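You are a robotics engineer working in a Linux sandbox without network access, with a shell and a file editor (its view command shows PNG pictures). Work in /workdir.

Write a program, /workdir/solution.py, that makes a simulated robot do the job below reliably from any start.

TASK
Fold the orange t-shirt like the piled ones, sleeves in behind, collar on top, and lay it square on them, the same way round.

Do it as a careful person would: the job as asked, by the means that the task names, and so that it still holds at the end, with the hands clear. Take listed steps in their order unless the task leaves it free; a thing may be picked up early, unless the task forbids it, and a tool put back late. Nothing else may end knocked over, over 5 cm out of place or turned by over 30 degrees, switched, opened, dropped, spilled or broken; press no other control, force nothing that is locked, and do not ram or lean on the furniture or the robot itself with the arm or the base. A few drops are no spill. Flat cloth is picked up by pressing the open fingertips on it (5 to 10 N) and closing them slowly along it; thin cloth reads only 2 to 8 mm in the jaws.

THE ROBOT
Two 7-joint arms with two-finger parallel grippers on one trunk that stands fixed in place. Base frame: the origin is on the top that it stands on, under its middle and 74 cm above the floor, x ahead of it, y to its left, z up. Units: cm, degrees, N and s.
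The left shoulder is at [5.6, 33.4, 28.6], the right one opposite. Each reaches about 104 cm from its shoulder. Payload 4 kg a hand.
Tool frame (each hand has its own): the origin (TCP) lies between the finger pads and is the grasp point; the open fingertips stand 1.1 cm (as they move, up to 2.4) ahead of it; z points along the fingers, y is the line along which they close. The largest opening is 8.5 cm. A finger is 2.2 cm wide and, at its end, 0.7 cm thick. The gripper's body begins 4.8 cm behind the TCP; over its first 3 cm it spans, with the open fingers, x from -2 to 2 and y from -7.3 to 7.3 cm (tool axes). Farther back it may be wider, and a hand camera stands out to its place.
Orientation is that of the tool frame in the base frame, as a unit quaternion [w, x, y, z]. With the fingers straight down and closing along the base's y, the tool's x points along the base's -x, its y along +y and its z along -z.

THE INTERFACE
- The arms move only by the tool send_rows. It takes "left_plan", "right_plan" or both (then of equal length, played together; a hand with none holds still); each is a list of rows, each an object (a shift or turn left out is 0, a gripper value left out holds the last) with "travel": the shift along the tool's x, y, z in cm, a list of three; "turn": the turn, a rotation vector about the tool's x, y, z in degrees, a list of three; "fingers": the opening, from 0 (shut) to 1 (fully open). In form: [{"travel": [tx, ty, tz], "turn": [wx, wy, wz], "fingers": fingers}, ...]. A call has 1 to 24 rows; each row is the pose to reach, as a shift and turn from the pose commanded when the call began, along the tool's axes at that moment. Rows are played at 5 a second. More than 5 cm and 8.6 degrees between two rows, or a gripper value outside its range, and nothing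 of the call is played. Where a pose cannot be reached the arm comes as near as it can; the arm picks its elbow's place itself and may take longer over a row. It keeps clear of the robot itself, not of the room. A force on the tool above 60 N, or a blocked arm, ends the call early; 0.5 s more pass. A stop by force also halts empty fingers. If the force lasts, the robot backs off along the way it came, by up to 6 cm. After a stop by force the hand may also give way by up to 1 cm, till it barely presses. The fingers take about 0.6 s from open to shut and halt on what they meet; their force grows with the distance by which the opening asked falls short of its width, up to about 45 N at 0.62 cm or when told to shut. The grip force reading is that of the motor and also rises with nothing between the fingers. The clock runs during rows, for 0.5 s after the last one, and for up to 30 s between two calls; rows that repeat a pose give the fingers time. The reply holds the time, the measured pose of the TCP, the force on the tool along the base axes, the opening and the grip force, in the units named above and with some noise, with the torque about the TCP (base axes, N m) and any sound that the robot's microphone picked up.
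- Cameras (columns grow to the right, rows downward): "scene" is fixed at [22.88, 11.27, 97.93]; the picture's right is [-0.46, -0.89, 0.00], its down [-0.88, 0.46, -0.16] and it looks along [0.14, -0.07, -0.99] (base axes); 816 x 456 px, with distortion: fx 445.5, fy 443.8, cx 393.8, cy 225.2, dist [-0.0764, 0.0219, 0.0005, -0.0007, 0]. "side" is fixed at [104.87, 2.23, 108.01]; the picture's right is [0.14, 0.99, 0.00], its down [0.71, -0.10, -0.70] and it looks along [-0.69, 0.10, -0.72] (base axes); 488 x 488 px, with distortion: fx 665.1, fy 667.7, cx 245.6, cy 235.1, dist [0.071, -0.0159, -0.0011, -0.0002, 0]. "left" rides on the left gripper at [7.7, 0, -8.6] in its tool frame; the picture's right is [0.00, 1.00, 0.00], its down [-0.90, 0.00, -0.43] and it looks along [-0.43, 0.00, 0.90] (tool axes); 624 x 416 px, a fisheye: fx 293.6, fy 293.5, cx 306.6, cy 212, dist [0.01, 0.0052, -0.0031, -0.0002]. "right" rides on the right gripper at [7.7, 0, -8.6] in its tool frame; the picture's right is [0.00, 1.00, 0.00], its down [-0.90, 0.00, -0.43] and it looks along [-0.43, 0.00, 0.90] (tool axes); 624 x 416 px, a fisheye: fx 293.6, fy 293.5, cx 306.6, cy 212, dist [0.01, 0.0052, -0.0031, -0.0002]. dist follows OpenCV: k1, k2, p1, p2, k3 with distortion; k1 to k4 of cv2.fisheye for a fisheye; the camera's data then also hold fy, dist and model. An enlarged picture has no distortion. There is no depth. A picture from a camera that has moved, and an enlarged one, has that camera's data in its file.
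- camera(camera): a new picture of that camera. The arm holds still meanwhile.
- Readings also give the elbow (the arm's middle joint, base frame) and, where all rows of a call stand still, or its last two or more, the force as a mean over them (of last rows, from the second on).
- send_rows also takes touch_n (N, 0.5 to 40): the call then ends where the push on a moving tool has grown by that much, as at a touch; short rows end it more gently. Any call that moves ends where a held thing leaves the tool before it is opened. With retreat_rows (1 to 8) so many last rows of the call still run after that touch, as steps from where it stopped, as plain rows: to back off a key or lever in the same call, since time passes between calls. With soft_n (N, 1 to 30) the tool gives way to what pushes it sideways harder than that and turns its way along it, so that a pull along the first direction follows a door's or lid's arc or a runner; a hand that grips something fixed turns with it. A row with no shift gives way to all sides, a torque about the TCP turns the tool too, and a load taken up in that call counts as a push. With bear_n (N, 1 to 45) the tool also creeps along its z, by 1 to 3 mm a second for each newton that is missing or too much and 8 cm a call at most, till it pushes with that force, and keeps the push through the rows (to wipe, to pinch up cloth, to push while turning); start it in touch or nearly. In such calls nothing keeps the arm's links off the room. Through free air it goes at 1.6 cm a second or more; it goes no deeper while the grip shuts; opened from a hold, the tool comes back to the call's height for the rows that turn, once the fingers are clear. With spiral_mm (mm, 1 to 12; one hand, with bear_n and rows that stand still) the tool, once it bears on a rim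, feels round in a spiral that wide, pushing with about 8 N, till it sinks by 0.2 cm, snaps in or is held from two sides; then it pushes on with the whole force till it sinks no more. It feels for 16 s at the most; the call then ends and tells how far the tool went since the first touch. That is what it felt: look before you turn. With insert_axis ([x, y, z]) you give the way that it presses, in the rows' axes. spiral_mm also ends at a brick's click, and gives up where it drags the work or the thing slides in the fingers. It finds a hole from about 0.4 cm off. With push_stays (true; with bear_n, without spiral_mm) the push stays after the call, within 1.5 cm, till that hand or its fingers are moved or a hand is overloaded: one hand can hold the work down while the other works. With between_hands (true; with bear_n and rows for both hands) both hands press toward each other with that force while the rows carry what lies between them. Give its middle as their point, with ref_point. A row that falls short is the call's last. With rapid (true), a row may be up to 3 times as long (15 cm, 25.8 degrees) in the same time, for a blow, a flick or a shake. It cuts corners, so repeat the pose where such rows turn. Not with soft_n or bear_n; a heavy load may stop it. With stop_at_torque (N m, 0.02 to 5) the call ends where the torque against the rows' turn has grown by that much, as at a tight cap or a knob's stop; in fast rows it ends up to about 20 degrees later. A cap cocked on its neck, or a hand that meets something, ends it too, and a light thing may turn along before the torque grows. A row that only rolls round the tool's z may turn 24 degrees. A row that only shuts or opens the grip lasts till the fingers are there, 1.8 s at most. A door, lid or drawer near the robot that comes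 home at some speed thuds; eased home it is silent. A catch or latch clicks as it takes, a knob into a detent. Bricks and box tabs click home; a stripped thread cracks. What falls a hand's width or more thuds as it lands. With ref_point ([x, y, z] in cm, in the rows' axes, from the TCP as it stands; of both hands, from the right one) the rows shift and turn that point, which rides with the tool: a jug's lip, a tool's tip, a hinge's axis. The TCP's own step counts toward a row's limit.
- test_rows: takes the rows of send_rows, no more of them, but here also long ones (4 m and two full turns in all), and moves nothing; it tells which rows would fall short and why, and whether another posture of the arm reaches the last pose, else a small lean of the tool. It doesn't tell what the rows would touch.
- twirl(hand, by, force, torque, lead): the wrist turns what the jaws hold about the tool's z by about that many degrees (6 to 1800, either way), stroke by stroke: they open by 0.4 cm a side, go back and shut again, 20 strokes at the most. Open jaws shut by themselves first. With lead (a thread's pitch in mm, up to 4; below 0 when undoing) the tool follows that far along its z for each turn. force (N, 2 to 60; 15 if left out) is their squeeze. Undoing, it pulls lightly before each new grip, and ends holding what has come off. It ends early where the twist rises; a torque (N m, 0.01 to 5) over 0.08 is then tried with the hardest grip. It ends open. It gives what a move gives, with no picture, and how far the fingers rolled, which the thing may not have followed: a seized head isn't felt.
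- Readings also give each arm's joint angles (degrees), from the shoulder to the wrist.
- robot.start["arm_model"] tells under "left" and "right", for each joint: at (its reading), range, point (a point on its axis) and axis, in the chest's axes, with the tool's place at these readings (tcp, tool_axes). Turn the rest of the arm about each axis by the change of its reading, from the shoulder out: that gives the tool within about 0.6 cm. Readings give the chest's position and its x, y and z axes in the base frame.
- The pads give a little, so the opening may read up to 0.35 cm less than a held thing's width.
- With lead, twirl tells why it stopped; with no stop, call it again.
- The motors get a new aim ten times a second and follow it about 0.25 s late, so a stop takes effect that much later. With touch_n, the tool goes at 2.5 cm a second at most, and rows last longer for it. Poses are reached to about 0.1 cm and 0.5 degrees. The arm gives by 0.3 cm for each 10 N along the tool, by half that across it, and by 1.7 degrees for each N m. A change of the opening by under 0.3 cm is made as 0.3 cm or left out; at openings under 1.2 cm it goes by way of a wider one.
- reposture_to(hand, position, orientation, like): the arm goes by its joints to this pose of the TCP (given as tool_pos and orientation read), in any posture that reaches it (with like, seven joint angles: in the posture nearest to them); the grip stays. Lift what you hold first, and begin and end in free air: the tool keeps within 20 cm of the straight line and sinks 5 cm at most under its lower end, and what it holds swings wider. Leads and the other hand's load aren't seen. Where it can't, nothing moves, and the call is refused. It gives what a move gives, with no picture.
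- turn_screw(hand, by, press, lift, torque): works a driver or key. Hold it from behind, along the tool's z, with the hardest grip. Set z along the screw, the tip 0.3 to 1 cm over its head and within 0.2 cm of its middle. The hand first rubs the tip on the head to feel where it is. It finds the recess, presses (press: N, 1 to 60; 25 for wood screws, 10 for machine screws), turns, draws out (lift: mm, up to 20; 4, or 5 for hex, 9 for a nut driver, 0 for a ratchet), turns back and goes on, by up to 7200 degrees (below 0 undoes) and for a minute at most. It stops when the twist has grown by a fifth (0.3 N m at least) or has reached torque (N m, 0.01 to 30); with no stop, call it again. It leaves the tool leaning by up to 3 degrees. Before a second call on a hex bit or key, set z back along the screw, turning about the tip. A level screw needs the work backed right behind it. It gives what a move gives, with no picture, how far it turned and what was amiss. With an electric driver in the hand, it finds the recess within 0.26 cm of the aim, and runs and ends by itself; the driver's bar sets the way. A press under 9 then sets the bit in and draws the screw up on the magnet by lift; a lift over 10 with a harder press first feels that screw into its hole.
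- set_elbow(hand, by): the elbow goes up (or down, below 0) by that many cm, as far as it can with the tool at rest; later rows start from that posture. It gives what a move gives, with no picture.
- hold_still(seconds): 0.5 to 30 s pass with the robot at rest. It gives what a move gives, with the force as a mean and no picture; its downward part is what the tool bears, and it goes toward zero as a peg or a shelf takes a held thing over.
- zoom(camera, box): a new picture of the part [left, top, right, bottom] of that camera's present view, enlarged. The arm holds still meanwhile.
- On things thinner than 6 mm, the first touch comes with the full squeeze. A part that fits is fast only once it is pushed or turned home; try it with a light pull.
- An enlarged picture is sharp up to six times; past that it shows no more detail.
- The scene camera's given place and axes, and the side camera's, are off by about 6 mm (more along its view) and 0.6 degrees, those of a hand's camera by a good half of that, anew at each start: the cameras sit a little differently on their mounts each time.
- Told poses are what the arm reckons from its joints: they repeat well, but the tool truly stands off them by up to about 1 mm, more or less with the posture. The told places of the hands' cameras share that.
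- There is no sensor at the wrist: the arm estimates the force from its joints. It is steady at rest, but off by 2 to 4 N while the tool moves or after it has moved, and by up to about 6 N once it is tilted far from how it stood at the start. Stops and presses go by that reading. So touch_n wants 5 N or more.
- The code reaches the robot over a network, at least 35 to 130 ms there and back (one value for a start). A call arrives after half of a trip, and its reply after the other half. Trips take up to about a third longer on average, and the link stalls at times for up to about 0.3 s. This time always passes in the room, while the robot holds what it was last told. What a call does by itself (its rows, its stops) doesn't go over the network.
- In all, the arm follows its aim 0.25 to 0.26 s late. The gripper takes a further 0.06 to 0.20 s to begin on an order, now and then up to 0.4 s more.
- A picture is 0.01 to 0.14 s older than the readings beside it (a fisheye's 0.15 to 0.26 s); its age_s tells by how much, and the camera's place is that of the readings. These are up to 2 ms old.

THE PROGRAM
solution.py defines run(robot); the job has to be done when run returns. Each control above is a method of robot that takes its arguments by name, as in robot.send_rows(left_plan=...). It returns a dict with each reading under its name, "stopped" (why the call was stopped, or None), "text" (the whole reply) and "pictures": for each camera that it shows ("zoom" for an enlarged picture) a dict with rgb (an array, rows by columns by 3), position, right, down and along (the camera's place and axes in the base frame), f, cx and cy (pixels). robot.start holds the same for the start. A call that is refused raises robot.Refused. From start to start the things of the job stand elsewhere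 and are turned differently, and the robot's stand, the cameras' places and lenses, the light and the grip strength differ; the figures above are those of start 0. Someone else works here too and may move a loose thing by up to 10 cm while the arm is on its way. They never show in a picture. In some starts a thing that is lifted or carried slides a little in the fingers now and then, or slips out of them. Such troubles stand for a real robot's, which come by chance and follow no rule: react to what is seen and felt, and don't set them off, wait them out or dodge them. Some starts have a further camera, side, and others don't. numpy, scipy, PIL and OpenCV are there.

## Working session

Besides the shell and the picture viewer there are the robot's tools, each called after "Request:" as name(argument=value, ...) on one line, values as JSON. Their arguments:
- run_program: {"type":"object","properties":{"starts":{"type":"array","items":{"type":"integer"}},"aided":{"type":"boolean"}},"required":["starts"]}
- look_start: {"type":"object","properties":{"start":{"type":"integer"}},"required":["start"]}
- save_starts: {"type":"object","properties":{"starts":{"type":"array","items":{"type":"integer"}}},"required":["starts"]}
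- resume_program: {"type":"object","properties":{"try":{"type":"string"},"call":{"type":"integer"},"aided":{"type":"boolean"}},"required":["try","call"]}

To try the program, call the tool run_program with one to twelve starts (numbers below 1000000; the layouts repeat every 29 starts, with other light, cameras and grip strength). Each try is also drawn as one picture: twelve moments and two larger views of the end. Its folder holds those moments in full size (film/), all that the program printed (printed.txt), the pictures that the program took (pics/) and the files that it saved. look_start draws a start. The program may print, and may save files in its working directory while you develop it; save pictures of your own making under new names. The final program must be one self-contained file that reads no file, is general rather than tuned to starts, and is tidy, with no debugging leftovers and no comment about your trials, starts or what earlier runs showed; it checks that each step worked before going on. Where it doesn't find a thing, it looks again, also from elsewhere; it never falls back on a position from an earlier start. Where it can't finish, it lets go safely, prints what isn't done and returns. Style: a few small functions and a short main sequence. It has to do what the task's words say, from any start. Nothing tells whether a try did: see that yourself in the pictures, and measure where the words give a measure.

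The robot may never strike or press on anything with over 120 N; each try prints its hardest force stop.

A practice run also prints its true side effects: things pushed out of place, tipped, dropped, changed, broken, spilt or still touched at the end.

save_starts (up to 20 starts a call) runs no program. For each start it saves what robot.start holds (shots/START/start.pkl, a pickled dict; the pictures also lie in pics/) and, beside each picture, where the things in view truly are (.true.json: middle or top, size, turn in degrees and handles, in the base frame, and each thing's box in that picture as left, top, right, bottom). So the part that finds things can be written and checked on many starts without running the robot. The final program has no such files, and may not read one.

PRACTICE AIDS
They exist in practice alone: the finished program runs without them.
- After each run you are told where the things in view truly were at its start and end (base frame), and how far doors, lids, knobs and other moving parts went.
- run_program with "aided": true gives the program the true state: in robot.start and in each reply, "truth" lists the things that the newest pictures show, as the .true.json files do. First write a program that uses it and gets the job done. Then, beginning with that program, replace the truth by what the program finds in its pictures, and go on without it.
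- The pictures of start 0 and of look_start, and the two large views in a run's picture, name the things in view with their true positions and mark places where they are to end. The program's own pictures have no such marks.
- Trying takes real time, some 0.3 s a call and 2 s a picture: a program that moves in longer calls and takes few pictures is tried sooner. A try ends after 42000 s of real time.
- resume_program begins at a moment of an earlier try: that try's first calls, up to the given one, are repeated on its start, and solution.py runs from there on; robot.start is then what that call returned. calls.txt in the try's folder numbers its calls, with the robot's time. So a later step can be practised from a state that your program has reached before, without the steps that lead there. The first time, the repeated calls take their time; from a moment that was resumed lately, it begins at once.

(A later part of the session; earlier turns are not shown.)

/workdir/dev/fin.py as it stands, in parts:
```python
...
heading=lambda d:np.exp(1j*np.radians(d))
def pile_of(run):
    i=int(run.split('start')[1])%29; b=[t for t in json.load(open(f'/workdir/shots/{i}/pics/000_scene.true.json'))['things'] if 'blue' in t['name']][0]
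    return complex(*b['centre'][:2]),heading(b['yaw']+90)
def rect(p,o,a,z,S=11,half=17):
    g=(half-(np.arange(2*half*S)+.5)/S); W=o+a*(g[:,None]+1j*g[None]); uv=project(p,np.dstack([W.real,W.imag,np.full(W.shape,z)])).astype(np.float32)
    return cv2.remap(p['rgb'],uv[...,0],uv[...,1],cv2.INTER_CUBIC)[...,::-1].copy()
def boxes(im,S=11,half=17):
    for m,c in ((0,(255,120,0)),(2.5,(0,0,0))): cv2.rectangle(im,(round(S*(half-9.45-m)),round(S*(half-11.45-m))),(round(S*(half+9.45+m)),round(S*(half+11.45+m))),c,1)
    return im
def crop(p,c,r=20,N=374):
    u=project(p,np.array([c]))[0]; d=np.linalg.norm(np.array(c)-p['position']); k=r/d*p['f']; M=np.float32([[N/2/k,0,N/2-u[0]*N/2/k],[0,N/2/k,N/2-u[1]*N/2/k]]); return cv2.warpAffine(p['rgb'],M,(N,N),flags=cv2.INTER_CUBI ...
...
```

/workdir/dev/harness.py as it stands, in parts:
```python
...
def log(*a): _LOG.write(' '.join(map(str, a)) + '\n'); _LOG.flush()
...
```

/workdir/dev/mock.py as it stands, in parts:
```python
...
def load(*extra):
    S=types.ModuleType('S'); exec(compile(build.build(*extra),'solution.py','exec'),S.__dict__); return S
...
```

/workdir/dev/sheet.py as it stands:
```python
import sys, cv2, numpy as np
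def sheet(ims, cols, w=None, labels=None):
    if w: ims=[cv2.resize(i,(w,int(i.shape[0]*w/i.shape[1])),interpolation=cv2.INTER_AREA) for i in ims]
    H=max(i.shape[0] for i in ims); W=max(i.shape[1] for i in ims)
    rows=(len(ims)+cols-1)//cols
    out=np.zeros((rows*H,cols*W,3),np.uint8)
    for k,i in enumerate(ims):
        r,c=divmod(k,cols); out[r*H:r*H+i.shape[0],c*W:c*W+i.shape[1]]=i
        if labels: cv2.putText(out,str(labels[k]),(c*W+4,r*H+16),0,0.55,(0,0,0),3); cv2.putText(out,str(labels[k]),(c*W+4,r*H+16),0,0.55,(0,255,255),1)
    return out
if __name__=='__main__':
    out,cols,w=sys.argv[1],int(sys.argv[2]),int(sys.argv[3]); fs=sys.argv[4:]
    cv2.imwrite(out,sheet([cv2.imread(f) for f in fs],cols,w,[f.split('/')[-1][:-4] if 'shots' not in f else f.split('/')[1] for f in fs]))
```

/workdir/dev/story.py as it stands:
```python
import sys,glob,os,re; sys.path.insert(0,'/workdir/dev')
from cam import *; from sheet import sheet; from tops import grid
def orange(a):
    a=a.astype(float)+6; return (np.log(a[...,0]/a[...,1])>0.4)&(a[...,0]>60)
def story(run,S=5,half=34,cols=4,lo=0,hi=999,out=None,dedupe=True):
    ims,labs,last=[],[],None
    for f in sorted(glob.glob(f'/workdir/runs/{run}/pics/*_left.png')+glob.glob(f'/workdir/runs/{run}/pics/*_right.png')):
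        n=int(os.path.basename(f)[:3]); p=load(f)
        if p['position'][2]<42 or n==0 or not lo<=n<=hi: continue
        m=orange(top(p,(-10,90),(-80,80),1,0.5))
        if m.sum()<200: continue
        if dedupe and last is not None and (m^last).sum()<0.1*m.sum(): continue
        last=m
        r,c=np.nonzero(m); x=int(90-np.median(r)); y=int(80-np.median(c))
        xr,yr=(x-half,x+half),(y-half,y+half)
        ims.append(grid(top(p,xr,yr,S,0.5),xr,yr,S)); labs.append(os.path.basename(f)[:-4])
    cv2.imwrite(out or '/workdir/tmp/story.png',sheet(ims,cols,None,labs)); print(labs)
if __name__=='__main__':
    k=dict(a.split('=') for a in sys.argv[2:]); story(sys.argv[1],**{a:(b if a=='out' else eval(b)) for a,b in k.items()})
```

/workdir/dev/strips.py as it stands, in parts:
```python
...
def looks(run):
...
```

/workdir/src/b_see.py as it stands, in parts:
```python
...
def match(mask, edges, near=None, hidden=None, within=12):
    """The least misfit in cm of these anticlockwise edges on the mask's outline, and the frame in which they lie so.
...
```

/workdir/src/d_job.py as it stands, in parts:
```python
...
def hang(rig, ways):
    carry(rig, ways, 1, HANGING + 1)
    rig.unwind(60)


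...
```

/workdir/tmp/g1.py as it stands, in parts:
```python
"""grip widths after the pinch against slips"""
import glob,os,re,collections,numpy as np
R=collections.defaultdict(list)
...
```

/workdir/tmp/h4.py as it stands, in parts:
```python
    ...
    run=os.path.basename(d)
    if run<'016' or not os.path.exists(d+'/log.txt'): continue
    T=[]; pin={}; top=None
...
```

View /workdir/tmp/a.png

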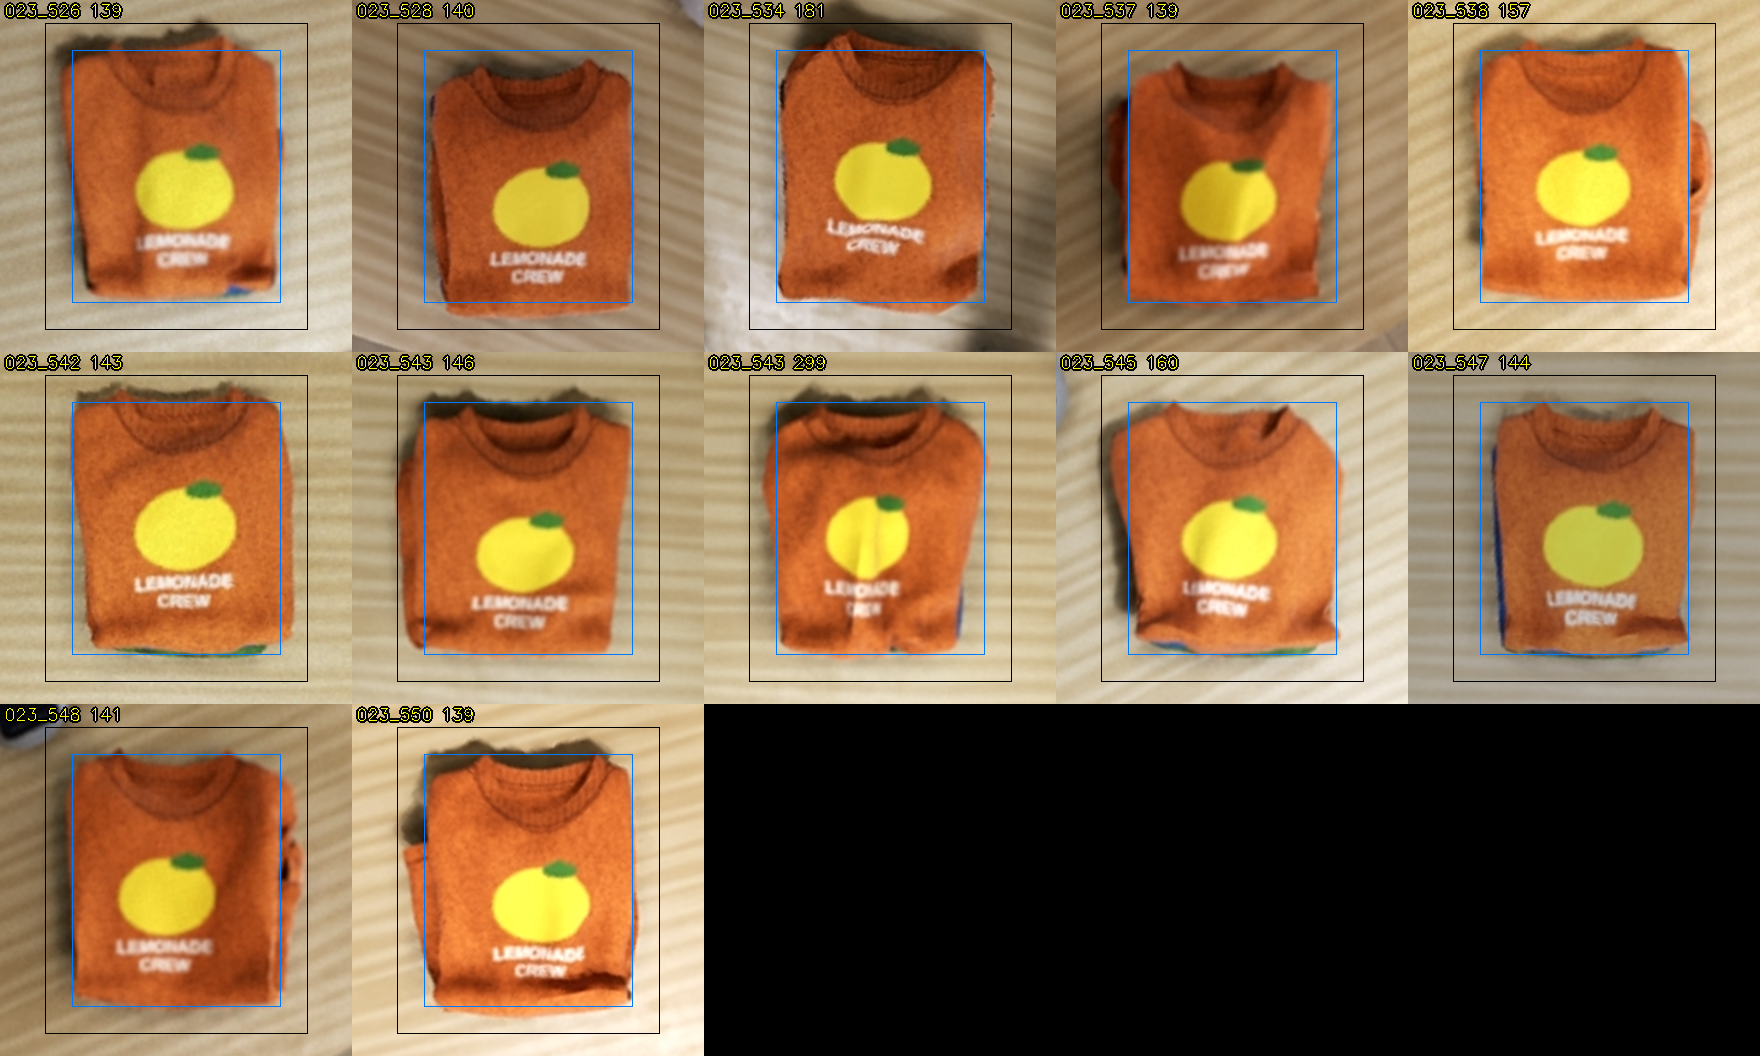

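```bash
cd /workdir; python3 tmp/h5.py 023 | cut -c1-150; sed -i "s/run<'016'/run<sys.argv[1]/; s/^import glob,os,re,collections/import sys,glob,os,re,collections/" tmp/g1.py tmp/h4.py; python3 tmp/g1.py 023;  python3 tmp/h4.py 023; python3 tmp/h1.py
```

```text
hem 33 [0 3 6 4 6 7 7 0]
023_start545  r at -39.0 -9.2 lean   0 | touch z 0.2 Fz  2 w 2.96 | shut z 0.3 Fz  5 w 0.23 ff  5 | held 0.23 ff 6 | n3
023_start547  l at -39.6 -9.2 lean   9 | touch z 0.4 Fz  3 w 3.04 | shut z 0.4 Fz  4 w 0.23 ff 24 | held 0.23 ff 24 | n3
023_start547  l at -39.8  9.1 lean   0 | touch z 0.3 Fz  2 w 3.04 | shut z 0.3 Fz  4 w 0.32 ff  2 | held 0.23 ff 24 | n3
023_start528  l at -40.4 -9.1 lean   3 | touch z 0.3 Fz  3 w 3.00 | shut z 0.3 Fz  4 w 0.24 ff 39 | held 0.24 ff 39 | n3
023_start534  r at -39.1 -9.0 lean   0 | touch z 0.3 Fz  5 w 3.04 | shut z 0.3 Fz  6 w 0.32 ff  3 | held 0.24 ff 30 | n3
023_start534  r at -39.3 -9.2 lean   0 | touch z 0.2 Fz  4 w 3.04 | shut z 0.3 Fz  5 w 0.24 ff 29 | held 0.24 ff 30 | n3
023_start534  r at -39.6  8.8 lean   1 | touch z 0.2 Fz  2 w 3.04 | shut z 0.3 Fz  6 w 0.36 ff  3 | held 0.24 ff 30 | n3
023_start537  r at -39.7 -9.2 lean   2 | touch z 0.3 Fz  4 w 2.95 | shut z 0.3 Fz  5 w 0.32 ff  3 | held 0.24 ff 23 | n3
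023_start526  l at -39.9 -9.1 lean   0 | touch z 0.3 Fz  3 w 3.00 | shut z 0.3 Fz  4 w 0.25 ff  8 | held 0.25 ff 9 | n3
023_start538  r at -38.3 -9.1 lean   0 | touch z 0.3 Fz  2 w 2.96 | shut z 0.3 Fz  4 w 0.28 ff  5 | held 0.28 ff 4 | n3
023_start543  l at -38.5  9.3 lean   1 | touch z 0.6 Fz  2 w 3.05 | shut z 0.6 Fz  3 w 0.29 ff  4 | held 0.29 ff 3 | n3
023_start543  l at -38.8 -9.3 lean   0 | touch z 0.4 Fz  1 w 3.00 | shut z 0.4 Fz  4 w 0.29 ff 23 | held 0.29 ff 23 | n3
023_start545  r at -38.4  8.4 lean   3 | touch z 0.2 Fz  2 w 4.47 | shut z 0.4 Fz 10 w 0.60 ff  2 | held 0.31 ff 23 | n6
023_start526  l at -40.0  9.0 lean   0 | touch z 0.2 Fz  3 w 3.04 | shut z 0.3 Fz  5 w 0.32 ff  8 | held 0.32 ff 9 | n3
023_start534  r at -38.8  9.2 lean   0 | touch z 0.3 Fz  3 w 3.08 | shut z 0.3 Fz  5 w 0.32 ff 10 | held 0.32 ff 9 | n3
023_start538  r at -39.2  9.3 lean  19 | touch z 0.8 Fz  3 w 3.00 | shut z 0.7 Fz  6 w 0.32 ff 27 | held 0.32 ff 27 | n3
023_start548  l at -39.1 -8.9 lean   0 | touch z 0.3 Fz  0 w 3.10 | shut z 0.3 Fz  4 w 0.32 ff  7 | held 0.32 ff 7 | n3
023_start542  l at -39.3  9.1 lean   0 | touch z 0.3 Fz  3 w 3.00 | shut z 0.3 Fz  5 w 0.41 ff 41 | held 0.35 ff 42 | n3
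023_start542  l at -39.9 -9.1 lean  10 | touch z 0.4 Fz  4 w 2.97 | shut z 0.4 Fz  6 w 0.35 ff 16 | held 0.35 ff 16 | n3
023_start522  r at -39.9 -9.4 lean   1 | touch z 0.2 Fz  2 w 3.01 | shut z 0.3 Fz  2 w 0.36 ff 14 | held 0.36 ff 13 | n3
023_start537  r at -39.4  9.0 lean  14 | touch z 0.6 Fz  4 w 3.04 | shut z 0.6 Fz  6 w 0.40 ff  7 | held 0.36 ff 6 | n3
023_start538  r at -39.9  8.6 lean  18 | touch z 0.6 Fz  2 w 3.00 | shut z 0.6 Fz  8 w 0.48 ff  7 | held 0.36 ff 5 | n3
023_start550  r at -39.9 -9.3 lean  14 | touch z 0.4 Fz  4 w 2.95 | shut z 0.4 Fz  8 w 0.41 ff 11 | held 0.41 ff 12 | n3
023_start550  r at -40.1  8.9 lean  20 | touch z 0.6 Fz  4 w 3.04 | shut z 0.6 Fz  8 w 0.41 ff 18 | held 0.41 ff 17 | n3
023_start548  l at -39.7  9.0 lean   0 | touch z 0.3 Fz  0 w 3.02 | shut z 0.3 Fz  4 w 0.43 ff  8 | held 0.43 ff 7 | n3
  Fz 2 1 0.36 0.0
  Fz 3 3 0.35 0.0
  Fz 4 12 0.32 0.33
  Fz 5 8 0.31 0.38
  Fz 6 5 0.3 0.4
  Fz 8 3 0.39 0.0
collar 33 [ 0  2  2  2  4 12 10  1]
023_start548  r at  -2.6 -8.0 lean  11 | touch z 0.4 Fz  4 w 2.95 | shut z 0.4 Fz  6 w 0.22 ff 27 | held 0.22 ff 27 | n3
023_start548  r at  -3.6 -6.4 lean  11 | touch z 0.3 Fz  2 w 2.99 | shut z 0.4 Fz  7 w 0.22 ff 27 | held 0.22 ff 27 | n3
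023_start548  r at  -2.3 -6.9 lean  20 | touch z 0.6 Fz  4 w 2.99 | shut z 0.6 Fz  8 w 0.40 ff  3 | held 0.25 ff 27 | n3
023_start548  r at  -2.6 -8.0 lean  11 | touch z 0.4 Fz  3 w 3.02 | shut z 0.4 Fz  6 w 0.25 ff 27 | held 0.25 ff 27 | n3
023_start543  r at  -2.8 -8.3 lean  35 | touch z 0.8 Fz  2 w 3.05 | shut z 0.8 Fz  6 w 0.36 ff  3 | held 0.31 ff 3 | n3
023_start545  l at  -4.8 -9.2 lean   0 | touch z 0.2 Fz  4 w 2.99 | shut z 0.3 Fz  4 w 0.31 ff  5 | held 0.31 ff 4 | n3
023_start547  r at  -3.5 -7.9 lean  30 | touch z 0.7 Fz  4 w 3.00 | shut z 0.7 Fz  9 w 0.36 ff 13 | held 0.32 ff 24 | n3
023_start548  r at  -6.3 10.6 lean   0 | touch z 0.2 Fz  3 w 2.95 | shut z 0.3 Fz  4 w 0.43 ff  3 | held 0.32 ff 27 | n3
023_start542  r at  -3.1 -8.3 lean  30 | touch z 0.6 Fz  3 w 3.05 | shut z 0.6 Fz  8 w 0.41 ff 11 | held 0.35 ff 10 | n3
023_start542  r at  -4.6  7.5 lean  10 | touch z 0.3 Fz  3 w 2.97 | shut z 0.4 Fz  7 w 0.35 ff 15 | held 0.35 ff 15 | n3
023_start522  l at  -3.4 -7.6 lean  24 | touch z 0.6 Fz  1 w 3.04 | shut z 0.6 Fz  2 w 0.36 ff  8 | held 0.36 ff 9 | n3
023_start522  l at  -4.7  7.3 lean  18 | touch z 0.5 Fz  2 w 3.04 | shut z 0.6 Fz  6 w 0.36 ff  9 | held 0.36 ff 9 | n3
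023_start526  r at  -3.7  7.0 lean  14 | touch z 0.4 Fz  3 w 2.96 | shut z 0.4 Fz  6 w 0.36 ff  8 | held 0.36 ff 8 | n3
023_start528  r at  -2.7 -8.0 lean  35 | touch z 0.8 Fz  3 w 3.00 | shut z 0.8 Fz  7 w 0.40 ff  7 | held 0.36 ff 6 | n3
023_start528  r at  -3.9  7.6 lean  16 | touch z 0.5 Fz  2 w 3.04 | shut z 0.5 Fz  6 w 0.36 ff  7 | held 0.36 ff 6 | n3
023_start534  l at  -4.1 -8.3 lean   0 | touch z 0.3 Fz  4 w 2.95 | shut z 0.4 Fz  3 w 0.36 ff  5 | held 0.36 ff 5 | n3
023_start537  l at  -3.5 -8.1 lean   0 | touch z 0.1 Fz  3 w 3.00 | shut z 0.2 Fz  6 w 0.36 ff  5 | held 0.36 ff 6 | n3
023_start538  l at  -5.1  8.2 lean  14 | touch z 0.6 Fz  2 w 3.00 | shut z 0.7 Fz  5 w 0.36 ff 28 | held 0.36 ff 27 | n3
023_start543  r at  -4.0  7.3 lean  14 | touch z 0.4 Fz  1 w 3.00 | shut z 0.4 Fz  5 w 0.36 ff 22 | held 0.36 ff 23 | n3
023_start543  r at  -4.7 -8.8 lean  30 | touch z 0.7 Fz  2 w 3.05 | shut z 0.7 Fz  7 w 0.36 ff  6 | held 0.36 ff 6 | n3
023_start550  l at  -4.4  7.5 lean  18 | touch z 0.5 Fz  3 w 3.00 | shut z 0.5 Fz  6 w 0.36 ff 14 | held 0.36 ff 13 | n3
023_start545  l at  -3.1  7.4 lean  27 | touch z 0.7 Fz  1 w 3.04 | shut z 0.7 Fz  3 w 0.39 ff  5 | held 0.39 ff 4 | n3
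023_start543  r at  -6.4  8.8 lean  10 | touch z 0.3 Fz  2 w 3.07 | shut z 0.4 Fz  6 w 0.43 ff  6 | held 0.43 ff 5 | n3
023_start547  r at  -4.0  8.3 lean  10 | touch z 0.4 Fz  3 w 2.96 | shut z 0.4 Fz  7 w 0.44 ff  3 | held 0.44 ff 2 | n3
023_start534  l at  -5.1  8.4 lean   5 | touch z 0.4 Fz  3 w 2.95 | shut z 0.4 Fz  4 w 0.60 ff  6 | held 0.48 ff 3 | n3
  Fz 2 1 0.36 0.0
  Fz 3 2 0.38 0.0
  Fz 4 5 0.39 0.0
  Fz 5 5 0.39 0.0
  Fz 6 11 0.35 0.18
  Fz 7 6 0.36 0.17
  Fz 8 2 0.3 0.5
draw_out 22 hist [ 0  0  1  1 19  1] ff<15: 13
    thin ok: []
open_out 44 hist [ 0  1  0  8 27  8] ff<15: 26
    thin ok: [('start534', 0.2, 30.0, 0.2)]
spread 84 hist [ 0  2  8 21 49  4] ff<15: 63
    thin ok: [('start522', 0.2, 40.0, 0.2), ('start538', 0.2, 27.0, 0.16)]
tuck 66 hist [ 0  2  6 11 45  2] ff<15: 49
    thin ok: [('start548', 0.22, 27.0, 0.22), ('start548', 0.22, 27.0, 0.22)]
pile_up 26 hist [ 0  0  0  0  2 24] ff<15: 12
    thin ok: []
023_start526  n2 | r 0.76      top ['2.4'] [('0.32', 0), ('0.36', 14)] | l 0.4  THIN top ['3.9'] [('0.25', 0), ('0.4', 37)]
023_start528  n2 | r 0.65      top ['3.7'] [('0.4', 0), ('0.36', 16)] | l 0.68      top ['3.2'] [('0.24', 3), ('0.4', 35)]
023_start534  n2 | l 0.64      top ['3.4'] [('0.6', 5), ('0.32', 0)] | r 0.69      top ['3.6'] [('0.36', 0), ('0.24', 0)]
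023_start537  n2 | r 0.68      top ['2.8'] [('0.43', 0), ('0.4', 14)] | l 0.48 THIN top ['3.3'] [('0.36', 0), ('0.32', 2)]
023_start538  n3 | l 0.76      top ['3.0'] [('0.4', 16), ('0.28', 0)] | r 0.68      top ['2.9'] [('0.36', 14), ('0.48', 18)]
023_start542  n2 | r 0.68      top ['3.5'] [('0.41', 0), ('0.35', 10)] | l 0.65      top ['2.8'] [('0.35', 10), ('0.41', 30)]
023_start543  n2 | r 0.67      top ['3.3'] [('0.41', 0), ('0.36', 14)] | l 0.72      top ['3.4'] [('0.36', 1), ('0.36', 35)]
023_start543  n2 | r 0.65      top ['3.3'] [('0.29', 1), ('0.43', 10)] | l 0.72      top ['4.8'] [('0.29', 0), ('0.36', 30)]
023_start545  n2 | r 0.6       top ['2.9'] [('0.39', 27), ('0.08', 3)] | l 0.44 THIN top ['3.5'] [('0.31', 0), ('0.23', 0)]
023_start547  n2 | r 0.4  THIN top ['3.0'] [('0.32', 0), ('0.44', 10)] | l 0.67      top ['3.2'] [('0.23', 9), ('0.36', 30)]
023_start548  n2 | r 0.68      top ['2.5'] [('0.43', 0), ('0.43', 7)] | l 0.72      top ['2.8'] [('0.36', 0), ('0.4', 20)]
023_start548  n4 | l 0.4  THIN top ['5.2'] [('0.36', 0), ('0.22', 11)] | l 0.4  THIN top ['4.8'] [('0.4', 0), ('0.25', 11)]
023_start550  n2 | r 0.64      top ['3.6'] [('0.36', 18), ('0.41', 20)] | l 0.69      top ['2.6'] [('0.41', 14), ('0.41', 14)]
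023_start526  n1213 rms 0.071 p90 0.119 | across rms 0.055 p90 0.097 | d 10.1 pitch   12   24 roll   30  -20 ['0.4', '0.72']
023_start528  n1276 rms 0.099 p90 0.140 | across rms 0.085 p90 0.083 | d 10.7 pitch   12   -0 roll   10  -30 ['0.65', '0.65']
023_start534  n 893 rms 0.036 p90 0.049 | across rms 0.022 p90 0.036 | d 11.4 pitch   12  -24 roll    0   30 ['0.64', '0.69']
023_start537  n1372 rms 0.172 p90 0.236 | across rms 0.162 p90 0.198 | d 11.1 pitch  -36   36 roll   40   20 ['0.48', '0.68']
023_start538  n1667 rms 0.071 p90 0.079 | across rms 0.063 p90 0.073 | d 12.2 pitch  -12    0 roll   10   -0 ['0.76', '0.64']
023_start542  n1199 rms 0.043 p90 0.072 | across rms 0.026 p90 0.042 | d 11.6 pitch    0   12 roll   10  -30 ['0.59', '0.68']
023_start543  n1594 rms 0.079 p90 0.127 | across rms 0.059 p90 0.080 | d 12.0 pitch   12   12 roll   30  -20 ['0.67', '0.65']
023_start543  n1247 rms 0.082 p90 0.131 | across rms 0.057 p90 0.098 | d 9.8 pitch   12   12 roll   30  -10 ['0.67', '0.6']
023_start545  n1471 rms 0.098 p90 0.165 | across rms 0.077 p90 0.120 | d 11.4 pitch   12  -12 roll   30  -10 ['0.44', '0.6']
023_start547  n 951 rms 0.055 p90 0.066 | across rms 0.031 p90 0.058 | d 9.8 pitch   -0   24 roll   10  -30 ['0.63', '0.4']
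023_start548  n1556 rms 0.131 p90 0.184 | across rms 0.121 p90 0.174 | d 12.3 pitch    0   48 roll   -0  -20 ['0.68', '0.65']
023_start550  n1631 rms 0.075 p90 0.123 | across rms 0.062 p90 0.100 | d 10.9 pitch  -24   12 roll   20  -10 ['0.69', '0.64']
```

```bash
cd /workdir; cat dev/stories.py; python3 dev/brief.py 021_start437 021_start439 021_start440 021_start445 021_start455 | grep -A7 "Folding again" | cut -c1-200; python3 dev/stories.py 023_start522 023_start538 S=5 cols=6
```

```text
import sys; sys.path.insert(0,'/workdir/dev')
from story import *
k=dict(S=2.7,half=34,cols=8,lo=9); out='/workdir/tmp/a.png'; ims=[]
for a in sys.argv[1:]:
    if a.startswith('out='): out=a[4:]
    elif '=' in a: k[a.split('=')[0]]=eval(a.split('=')[1])
for r in sys.argv[1:]:
    if '=' not in r: story(r,**k,out='/workdir/tmp/s.png'); ims.append(cv2.imread('/workdir/tmp/s.png'))
W=max(i.shape[1] for i in ims); cv2.imwrite(out,np.vstack([np.pad(i,((0,6),(0,W-i.shape[1]),(0,0))) for i in ims]))
142 t280 [] pile_up l(29,-23,1)0.76 r(40,-25,1)0.72 ->l(34,19) r(36,8) <flaws {edges: 0.69, size: 0.38, sticks: 0.44, is: 0.56, front: 0.73, pile: 0.9}> <Folding again: the pile shows beside it> <box 
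160 t309 [] spread l(17,14,6)2.96 r(19,3,7)3.0 
163 t314 [] spread l(18,14,5)0.0 r(20,3,5)0.28 
165 t316 [] spread l(19,13,6)4.56 
167 t319 [] spread l(19,14,5)0.24 ->l(24,-45) r(36,-47) 
180 t345 [1.68 1.18 0.35 1.37] spread l(18,-37,2)2.96 r(42,-40,2)3.0 
183 t350 [] spread l(17,-36,1)0.28 r(42,-39,0)0.24 ->l(18,-40) r(43,-45) 
196 t375 [0.25 0.24 0.87 1.15 1.15 1.11] spread l(24,-5,2)3.04 r(49,-7,2)3.04 
--
138 t264 [] pile_up l(31,-23,0)0.68 r(41,-22,1)1.05 ->l(40,13) r(38,3) <flaws {edges: 0.54, size: 0.47, sticks: 0.27, is: 0.43, front: 0.65, pile: 0.1}> <Folding again: its front is not in the middle 
155 t291 [] spread l(24,17,6)2.94 r(20,6,7)3.01 
158 t296 [] spread l(25,17,5)0.43 r(21,6,5)0.28 ->l(24,-45) r(36,-47) 
172 t324 [1.18 1.18 0.24 1.40] spread l(43,-38,3)3.01 r(21,-46,2)3.04 
175 t329 [] spread l(42,-38,1)0.19 r(21,-45,1)0.31 ->l(42,-44) r(20,-40) 
189 t358 [0.64 0.65 0.46 0.77 1.09 1.14] spread l(27,-5,2)2.94 r(49,-9,2)3.04 
192 t364 [] spread l(27,-6,0)0.37 r(49,-11,0)0.4 ->l(26,-1) r(49,-4) 
207 t390 [0.46 0.46 0.26 0.55 RTT 0.59] tuck l(48,-9,2)3.01 r(38,-42,2)2.94 
--
103 t194 [] pile_up l(25,-4,0)0.81 r(37,-4,1)0.71 ->l(43,34) r(45,22) <flaws {edges: 0.56, size: 0.37, sticks: 0.66, is: 0.61, front: 0.11, pile: 0.05}> <Folding again: something sticks out> <box (36.
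121 t226 [] spread l(26,32,7)3.01 r(28,20,6)3.01 
124 t231 [] spread l(27,32,5)0.0 r(28,20,5)0.4 
126 t233 [] spread l(28,31,7)4.5 
128 t237 [] spread l(29,31,5)0.68 ->l(9,3) r(9,-8) 
141 t262 [1.24 1.21 0.67 1.09 0.87 1.41] draw_out r(10,2,2)3.01 
143 t265 [] draw_out r(10,2,1)0.4 ->r(35,-40) 
157 t291 [] open_out l(26,-1,2)3.04 r(34,-41,2)3.04 
--
102 t194 [] pile_up l(32,3,0)0.6 r(20,4,1)0.52 ->l(55,36) r(45,30) <flaws {edges: 0.67, size: 0.7, sticks: 0.58, is: 0.63, front: 0.58, pile: 0.15}> <Folding again: its size is not that of the others>
119 t224 [] spread l(44,51,6)2.99 r(34,44,7)2.99 
122 t230 [] spread l(45,50,5)0.0 r(36,43,5)0.36 
124 t232 [] spread l(44,49,6)4.47 
126 t235 [] spread l(45,48,5)0.29 ->l(12,13) r(15,1) 
139 t261 [1.45 1.40 0.49 1.17 1.24 1.42] draw_out l(54,17,2)3.04 
141 t264 [] draw_out l(54,17,0)0.31 ->l(18,-10) 
155 t288 [] open_out l(41,21,2)2.99 r(18,-9,2)3.04 
--
102 t186 [] pile_up l(29,-11,1)0.84 r(41,-13,1)0.57 ->l(41,29) r(40,17) <flaws {edges: 0.55, size: 0.87, sticks: 0.8, is: 0.7, front: 0.96, pile: 0.22}> <Folding again: its front is not in the middle 
121 t221 [] spread l(23,31,7)3.05 r(23,20,6)3.0 
124 t227 [] spread l(24,31,5)0.03 r(23,19,4)0.19 
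126 t229 [] spread l(24,30,7)4.51 
128 t233 [] spread l(26,30,5)0.0 
130 t236 [] spread l(25,29,7)5.99 
132 t240 [] spread l(27,29,5)0.59 ->l(30,8) r(19,4) 
145 t263 [1.55 1.27 0.60 0.92 1.07 1.36] draw_out r(47,-26,2)2.97 
['011_left', '029_left', '054_left', '075_left', '096_left', '115_left', '130_left', '150_left', '167_left', '186_left', '201_left', '221_left', '241_left', '258_left', '276_left']
['011_left', '029_left', '054_left', '074_left', '096_left', '113_left', '131_left', '134_left', '157_left', '174_left', '190_left', '210_left', '229_left', '249_left', '266_left', '283_left', '299_left', '318_left']
```

View /workdir/tmp/a.png

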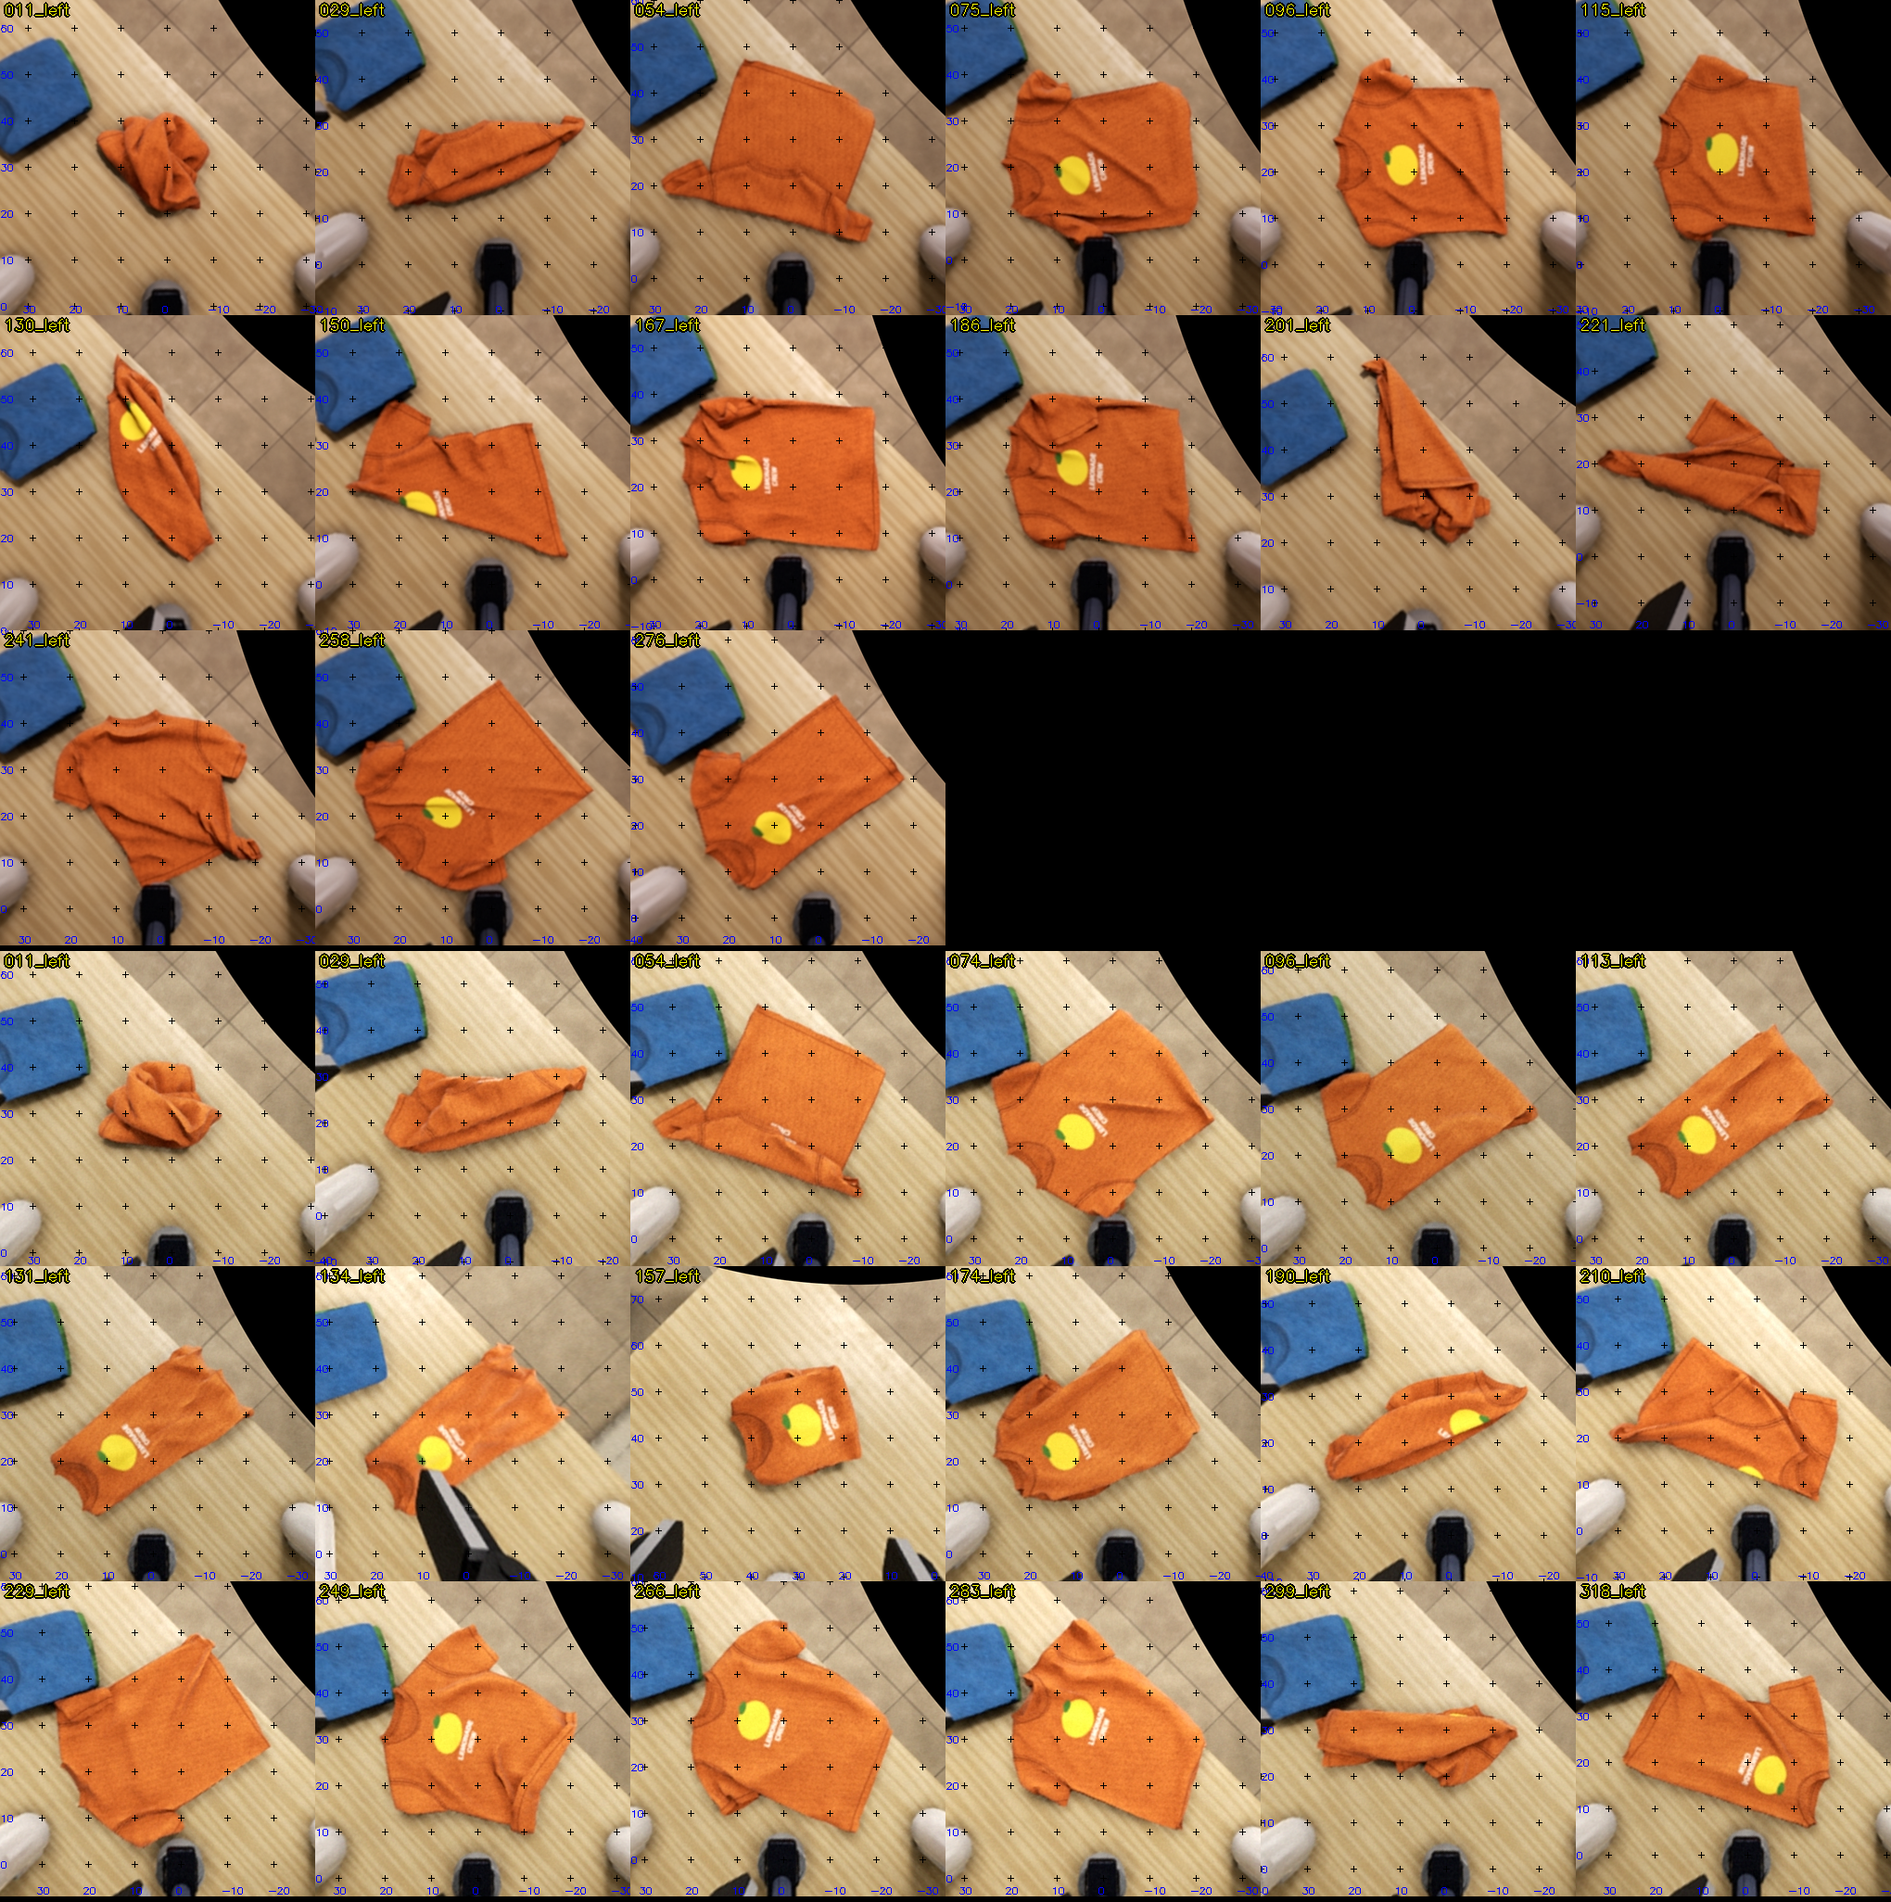

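```bash
cd /workdir; cat > tmp/h7.py <<'EOF'
"""flat shirt, strip, hanging and piled, per piling"""
import sys; sys.path.insert(0,'/workdir/dev')
from fin import *
import ast
def enh(im):
    g=im[...,2].astype(np.float32); return np.clip((im.astype(np.float32))*np.clip((g/cv2.GaussianBlur(g,(0,0),25))**1.2,0.4,1.6)[...,None],0,255).astype(np.uint8)
ims=[];labs=[]
for run in sys.argv[1:]:
    d='/workdir/runs/'+run; F=[f for f in sorted(glob.glob(d+'/pics/*.png')) if not os.path.basename(f).startswith('000')]; P={c:[f for f in F if c in os.path.basename(f)] for c in ('left','right','scene','side')}; K=dict.fromkeys(P,0); looks=[]; hang={}
    o,a=pile_of(run)
    for l in open(d+'/log.txt'):
        m=re.match(r'\d+ t\S+ w\d+ (\S+) (left|right|scene|side)( TRUTH|$)',l)
        if m:
            f=P[m[2]][K[m[2]]]; K[m[2]]+=1
            if 'look_for_shirt' in m[1]: pic=f
            if m[1].endswith('pile_up/hang'): hang[m[2]]=f
        m=re.match(r'   match n11 (\S+) at \((\S+),(\S+)\) (\S+)',l)
        if m: b=heading(float(m[4])); looks.append((pic,complex(float(m[2]),float(m[3]))-21*b,b))
        if l.startswith('   flaws'):
            for f,c,b in looks[-3:]: ims.append(cv2.resize(enh(rect(load(f),c,b,.6,7,27)),(320,320))); labs.append(run[-3:]+' '+os.path.basename(f)[:3])
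            for c in ('side','scene'): ims.append(crop(load(hang[c]),[o.real+14*a.real,o.imag+14*a.imag,17],22,320) if c in hang else np.zeros((320,320,3),np.uint8)); labs.append(c)
            ims.append(boxes(rect(load(pic),o,a,5.5,10,16),10,16)); labs.append(''); break
cv2.imwrite('/workdir/tmp/a.png',sheet(ims,6,None,labs))
EOF
python3 tmp/h7.py 023_start538 023_start548 023_start550 023_start543 023_start537 023_start545
```

```text
(no output)
```

```bash
cd /workdir && wc -l src/*.py && cat src/a_base.py
```

```text
   68 src/a_base.py
  227 src/b_see.py
  284 src/c_arm.py
  689 src/d_job.py
 1268 total
"""Fold the orange t-shirt like the piled ones and lay it square on them.

Places on the table are complex numbers (x + iy, cm) and directions are unit complex numbers.
A tool pose is [x, y, z, yaw, lean x, lean y]: the fingers point down but for the lean, and
yaw is the bearing of the hand's camera.
"""
import contextlib
import itertools
from collections import namedtuple

import cv2
import numpy as np
from scipy import ndimage
from scipy.spatial import cKDTree
from scipy.spatial.transform import Rotation


class Setback(Exception):
    """A step did not come out as it should."""


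class Impasse(Exception):
    """The job cannot be finished."""


def heading(degrees):
    return np.exp(1j * np.radians(degrees))


def bearing(direction):
    return np.degrees(np.angle(direction))


def unit(vector):
    return vector / (np.abs(vector) + 1e-9)


def wrap(degrees):
    return (degrees + 180) % 360 - 180


def over(value):
    return np.maximum(value, 0)


def cheapest(results):
    return min(results, key=lambda result: result[0])


def xy(places):
    return np.stack([np.real(places), np.imag(places)], -1)


def trace(corners, step=0.5):
    """Evenly spaced points along a line through the corners."""
    corners = np.asarray(corners, complex)
    along = np.r_[0, np.cumsum(np.abs(np.diff(corners)))]
    return np.interp(np.arange(step / 2, along[-1], step), along, corners)


class Frame(namedtuple("Frame", "origin ahead")):
    """A place and a direction on the table; local points are ahead + i * leftward."""

    def world(self, local):
        return self.origin + self.ahead * local

    def local(self, world):
        return (world - self.origin) / self.ahead
```

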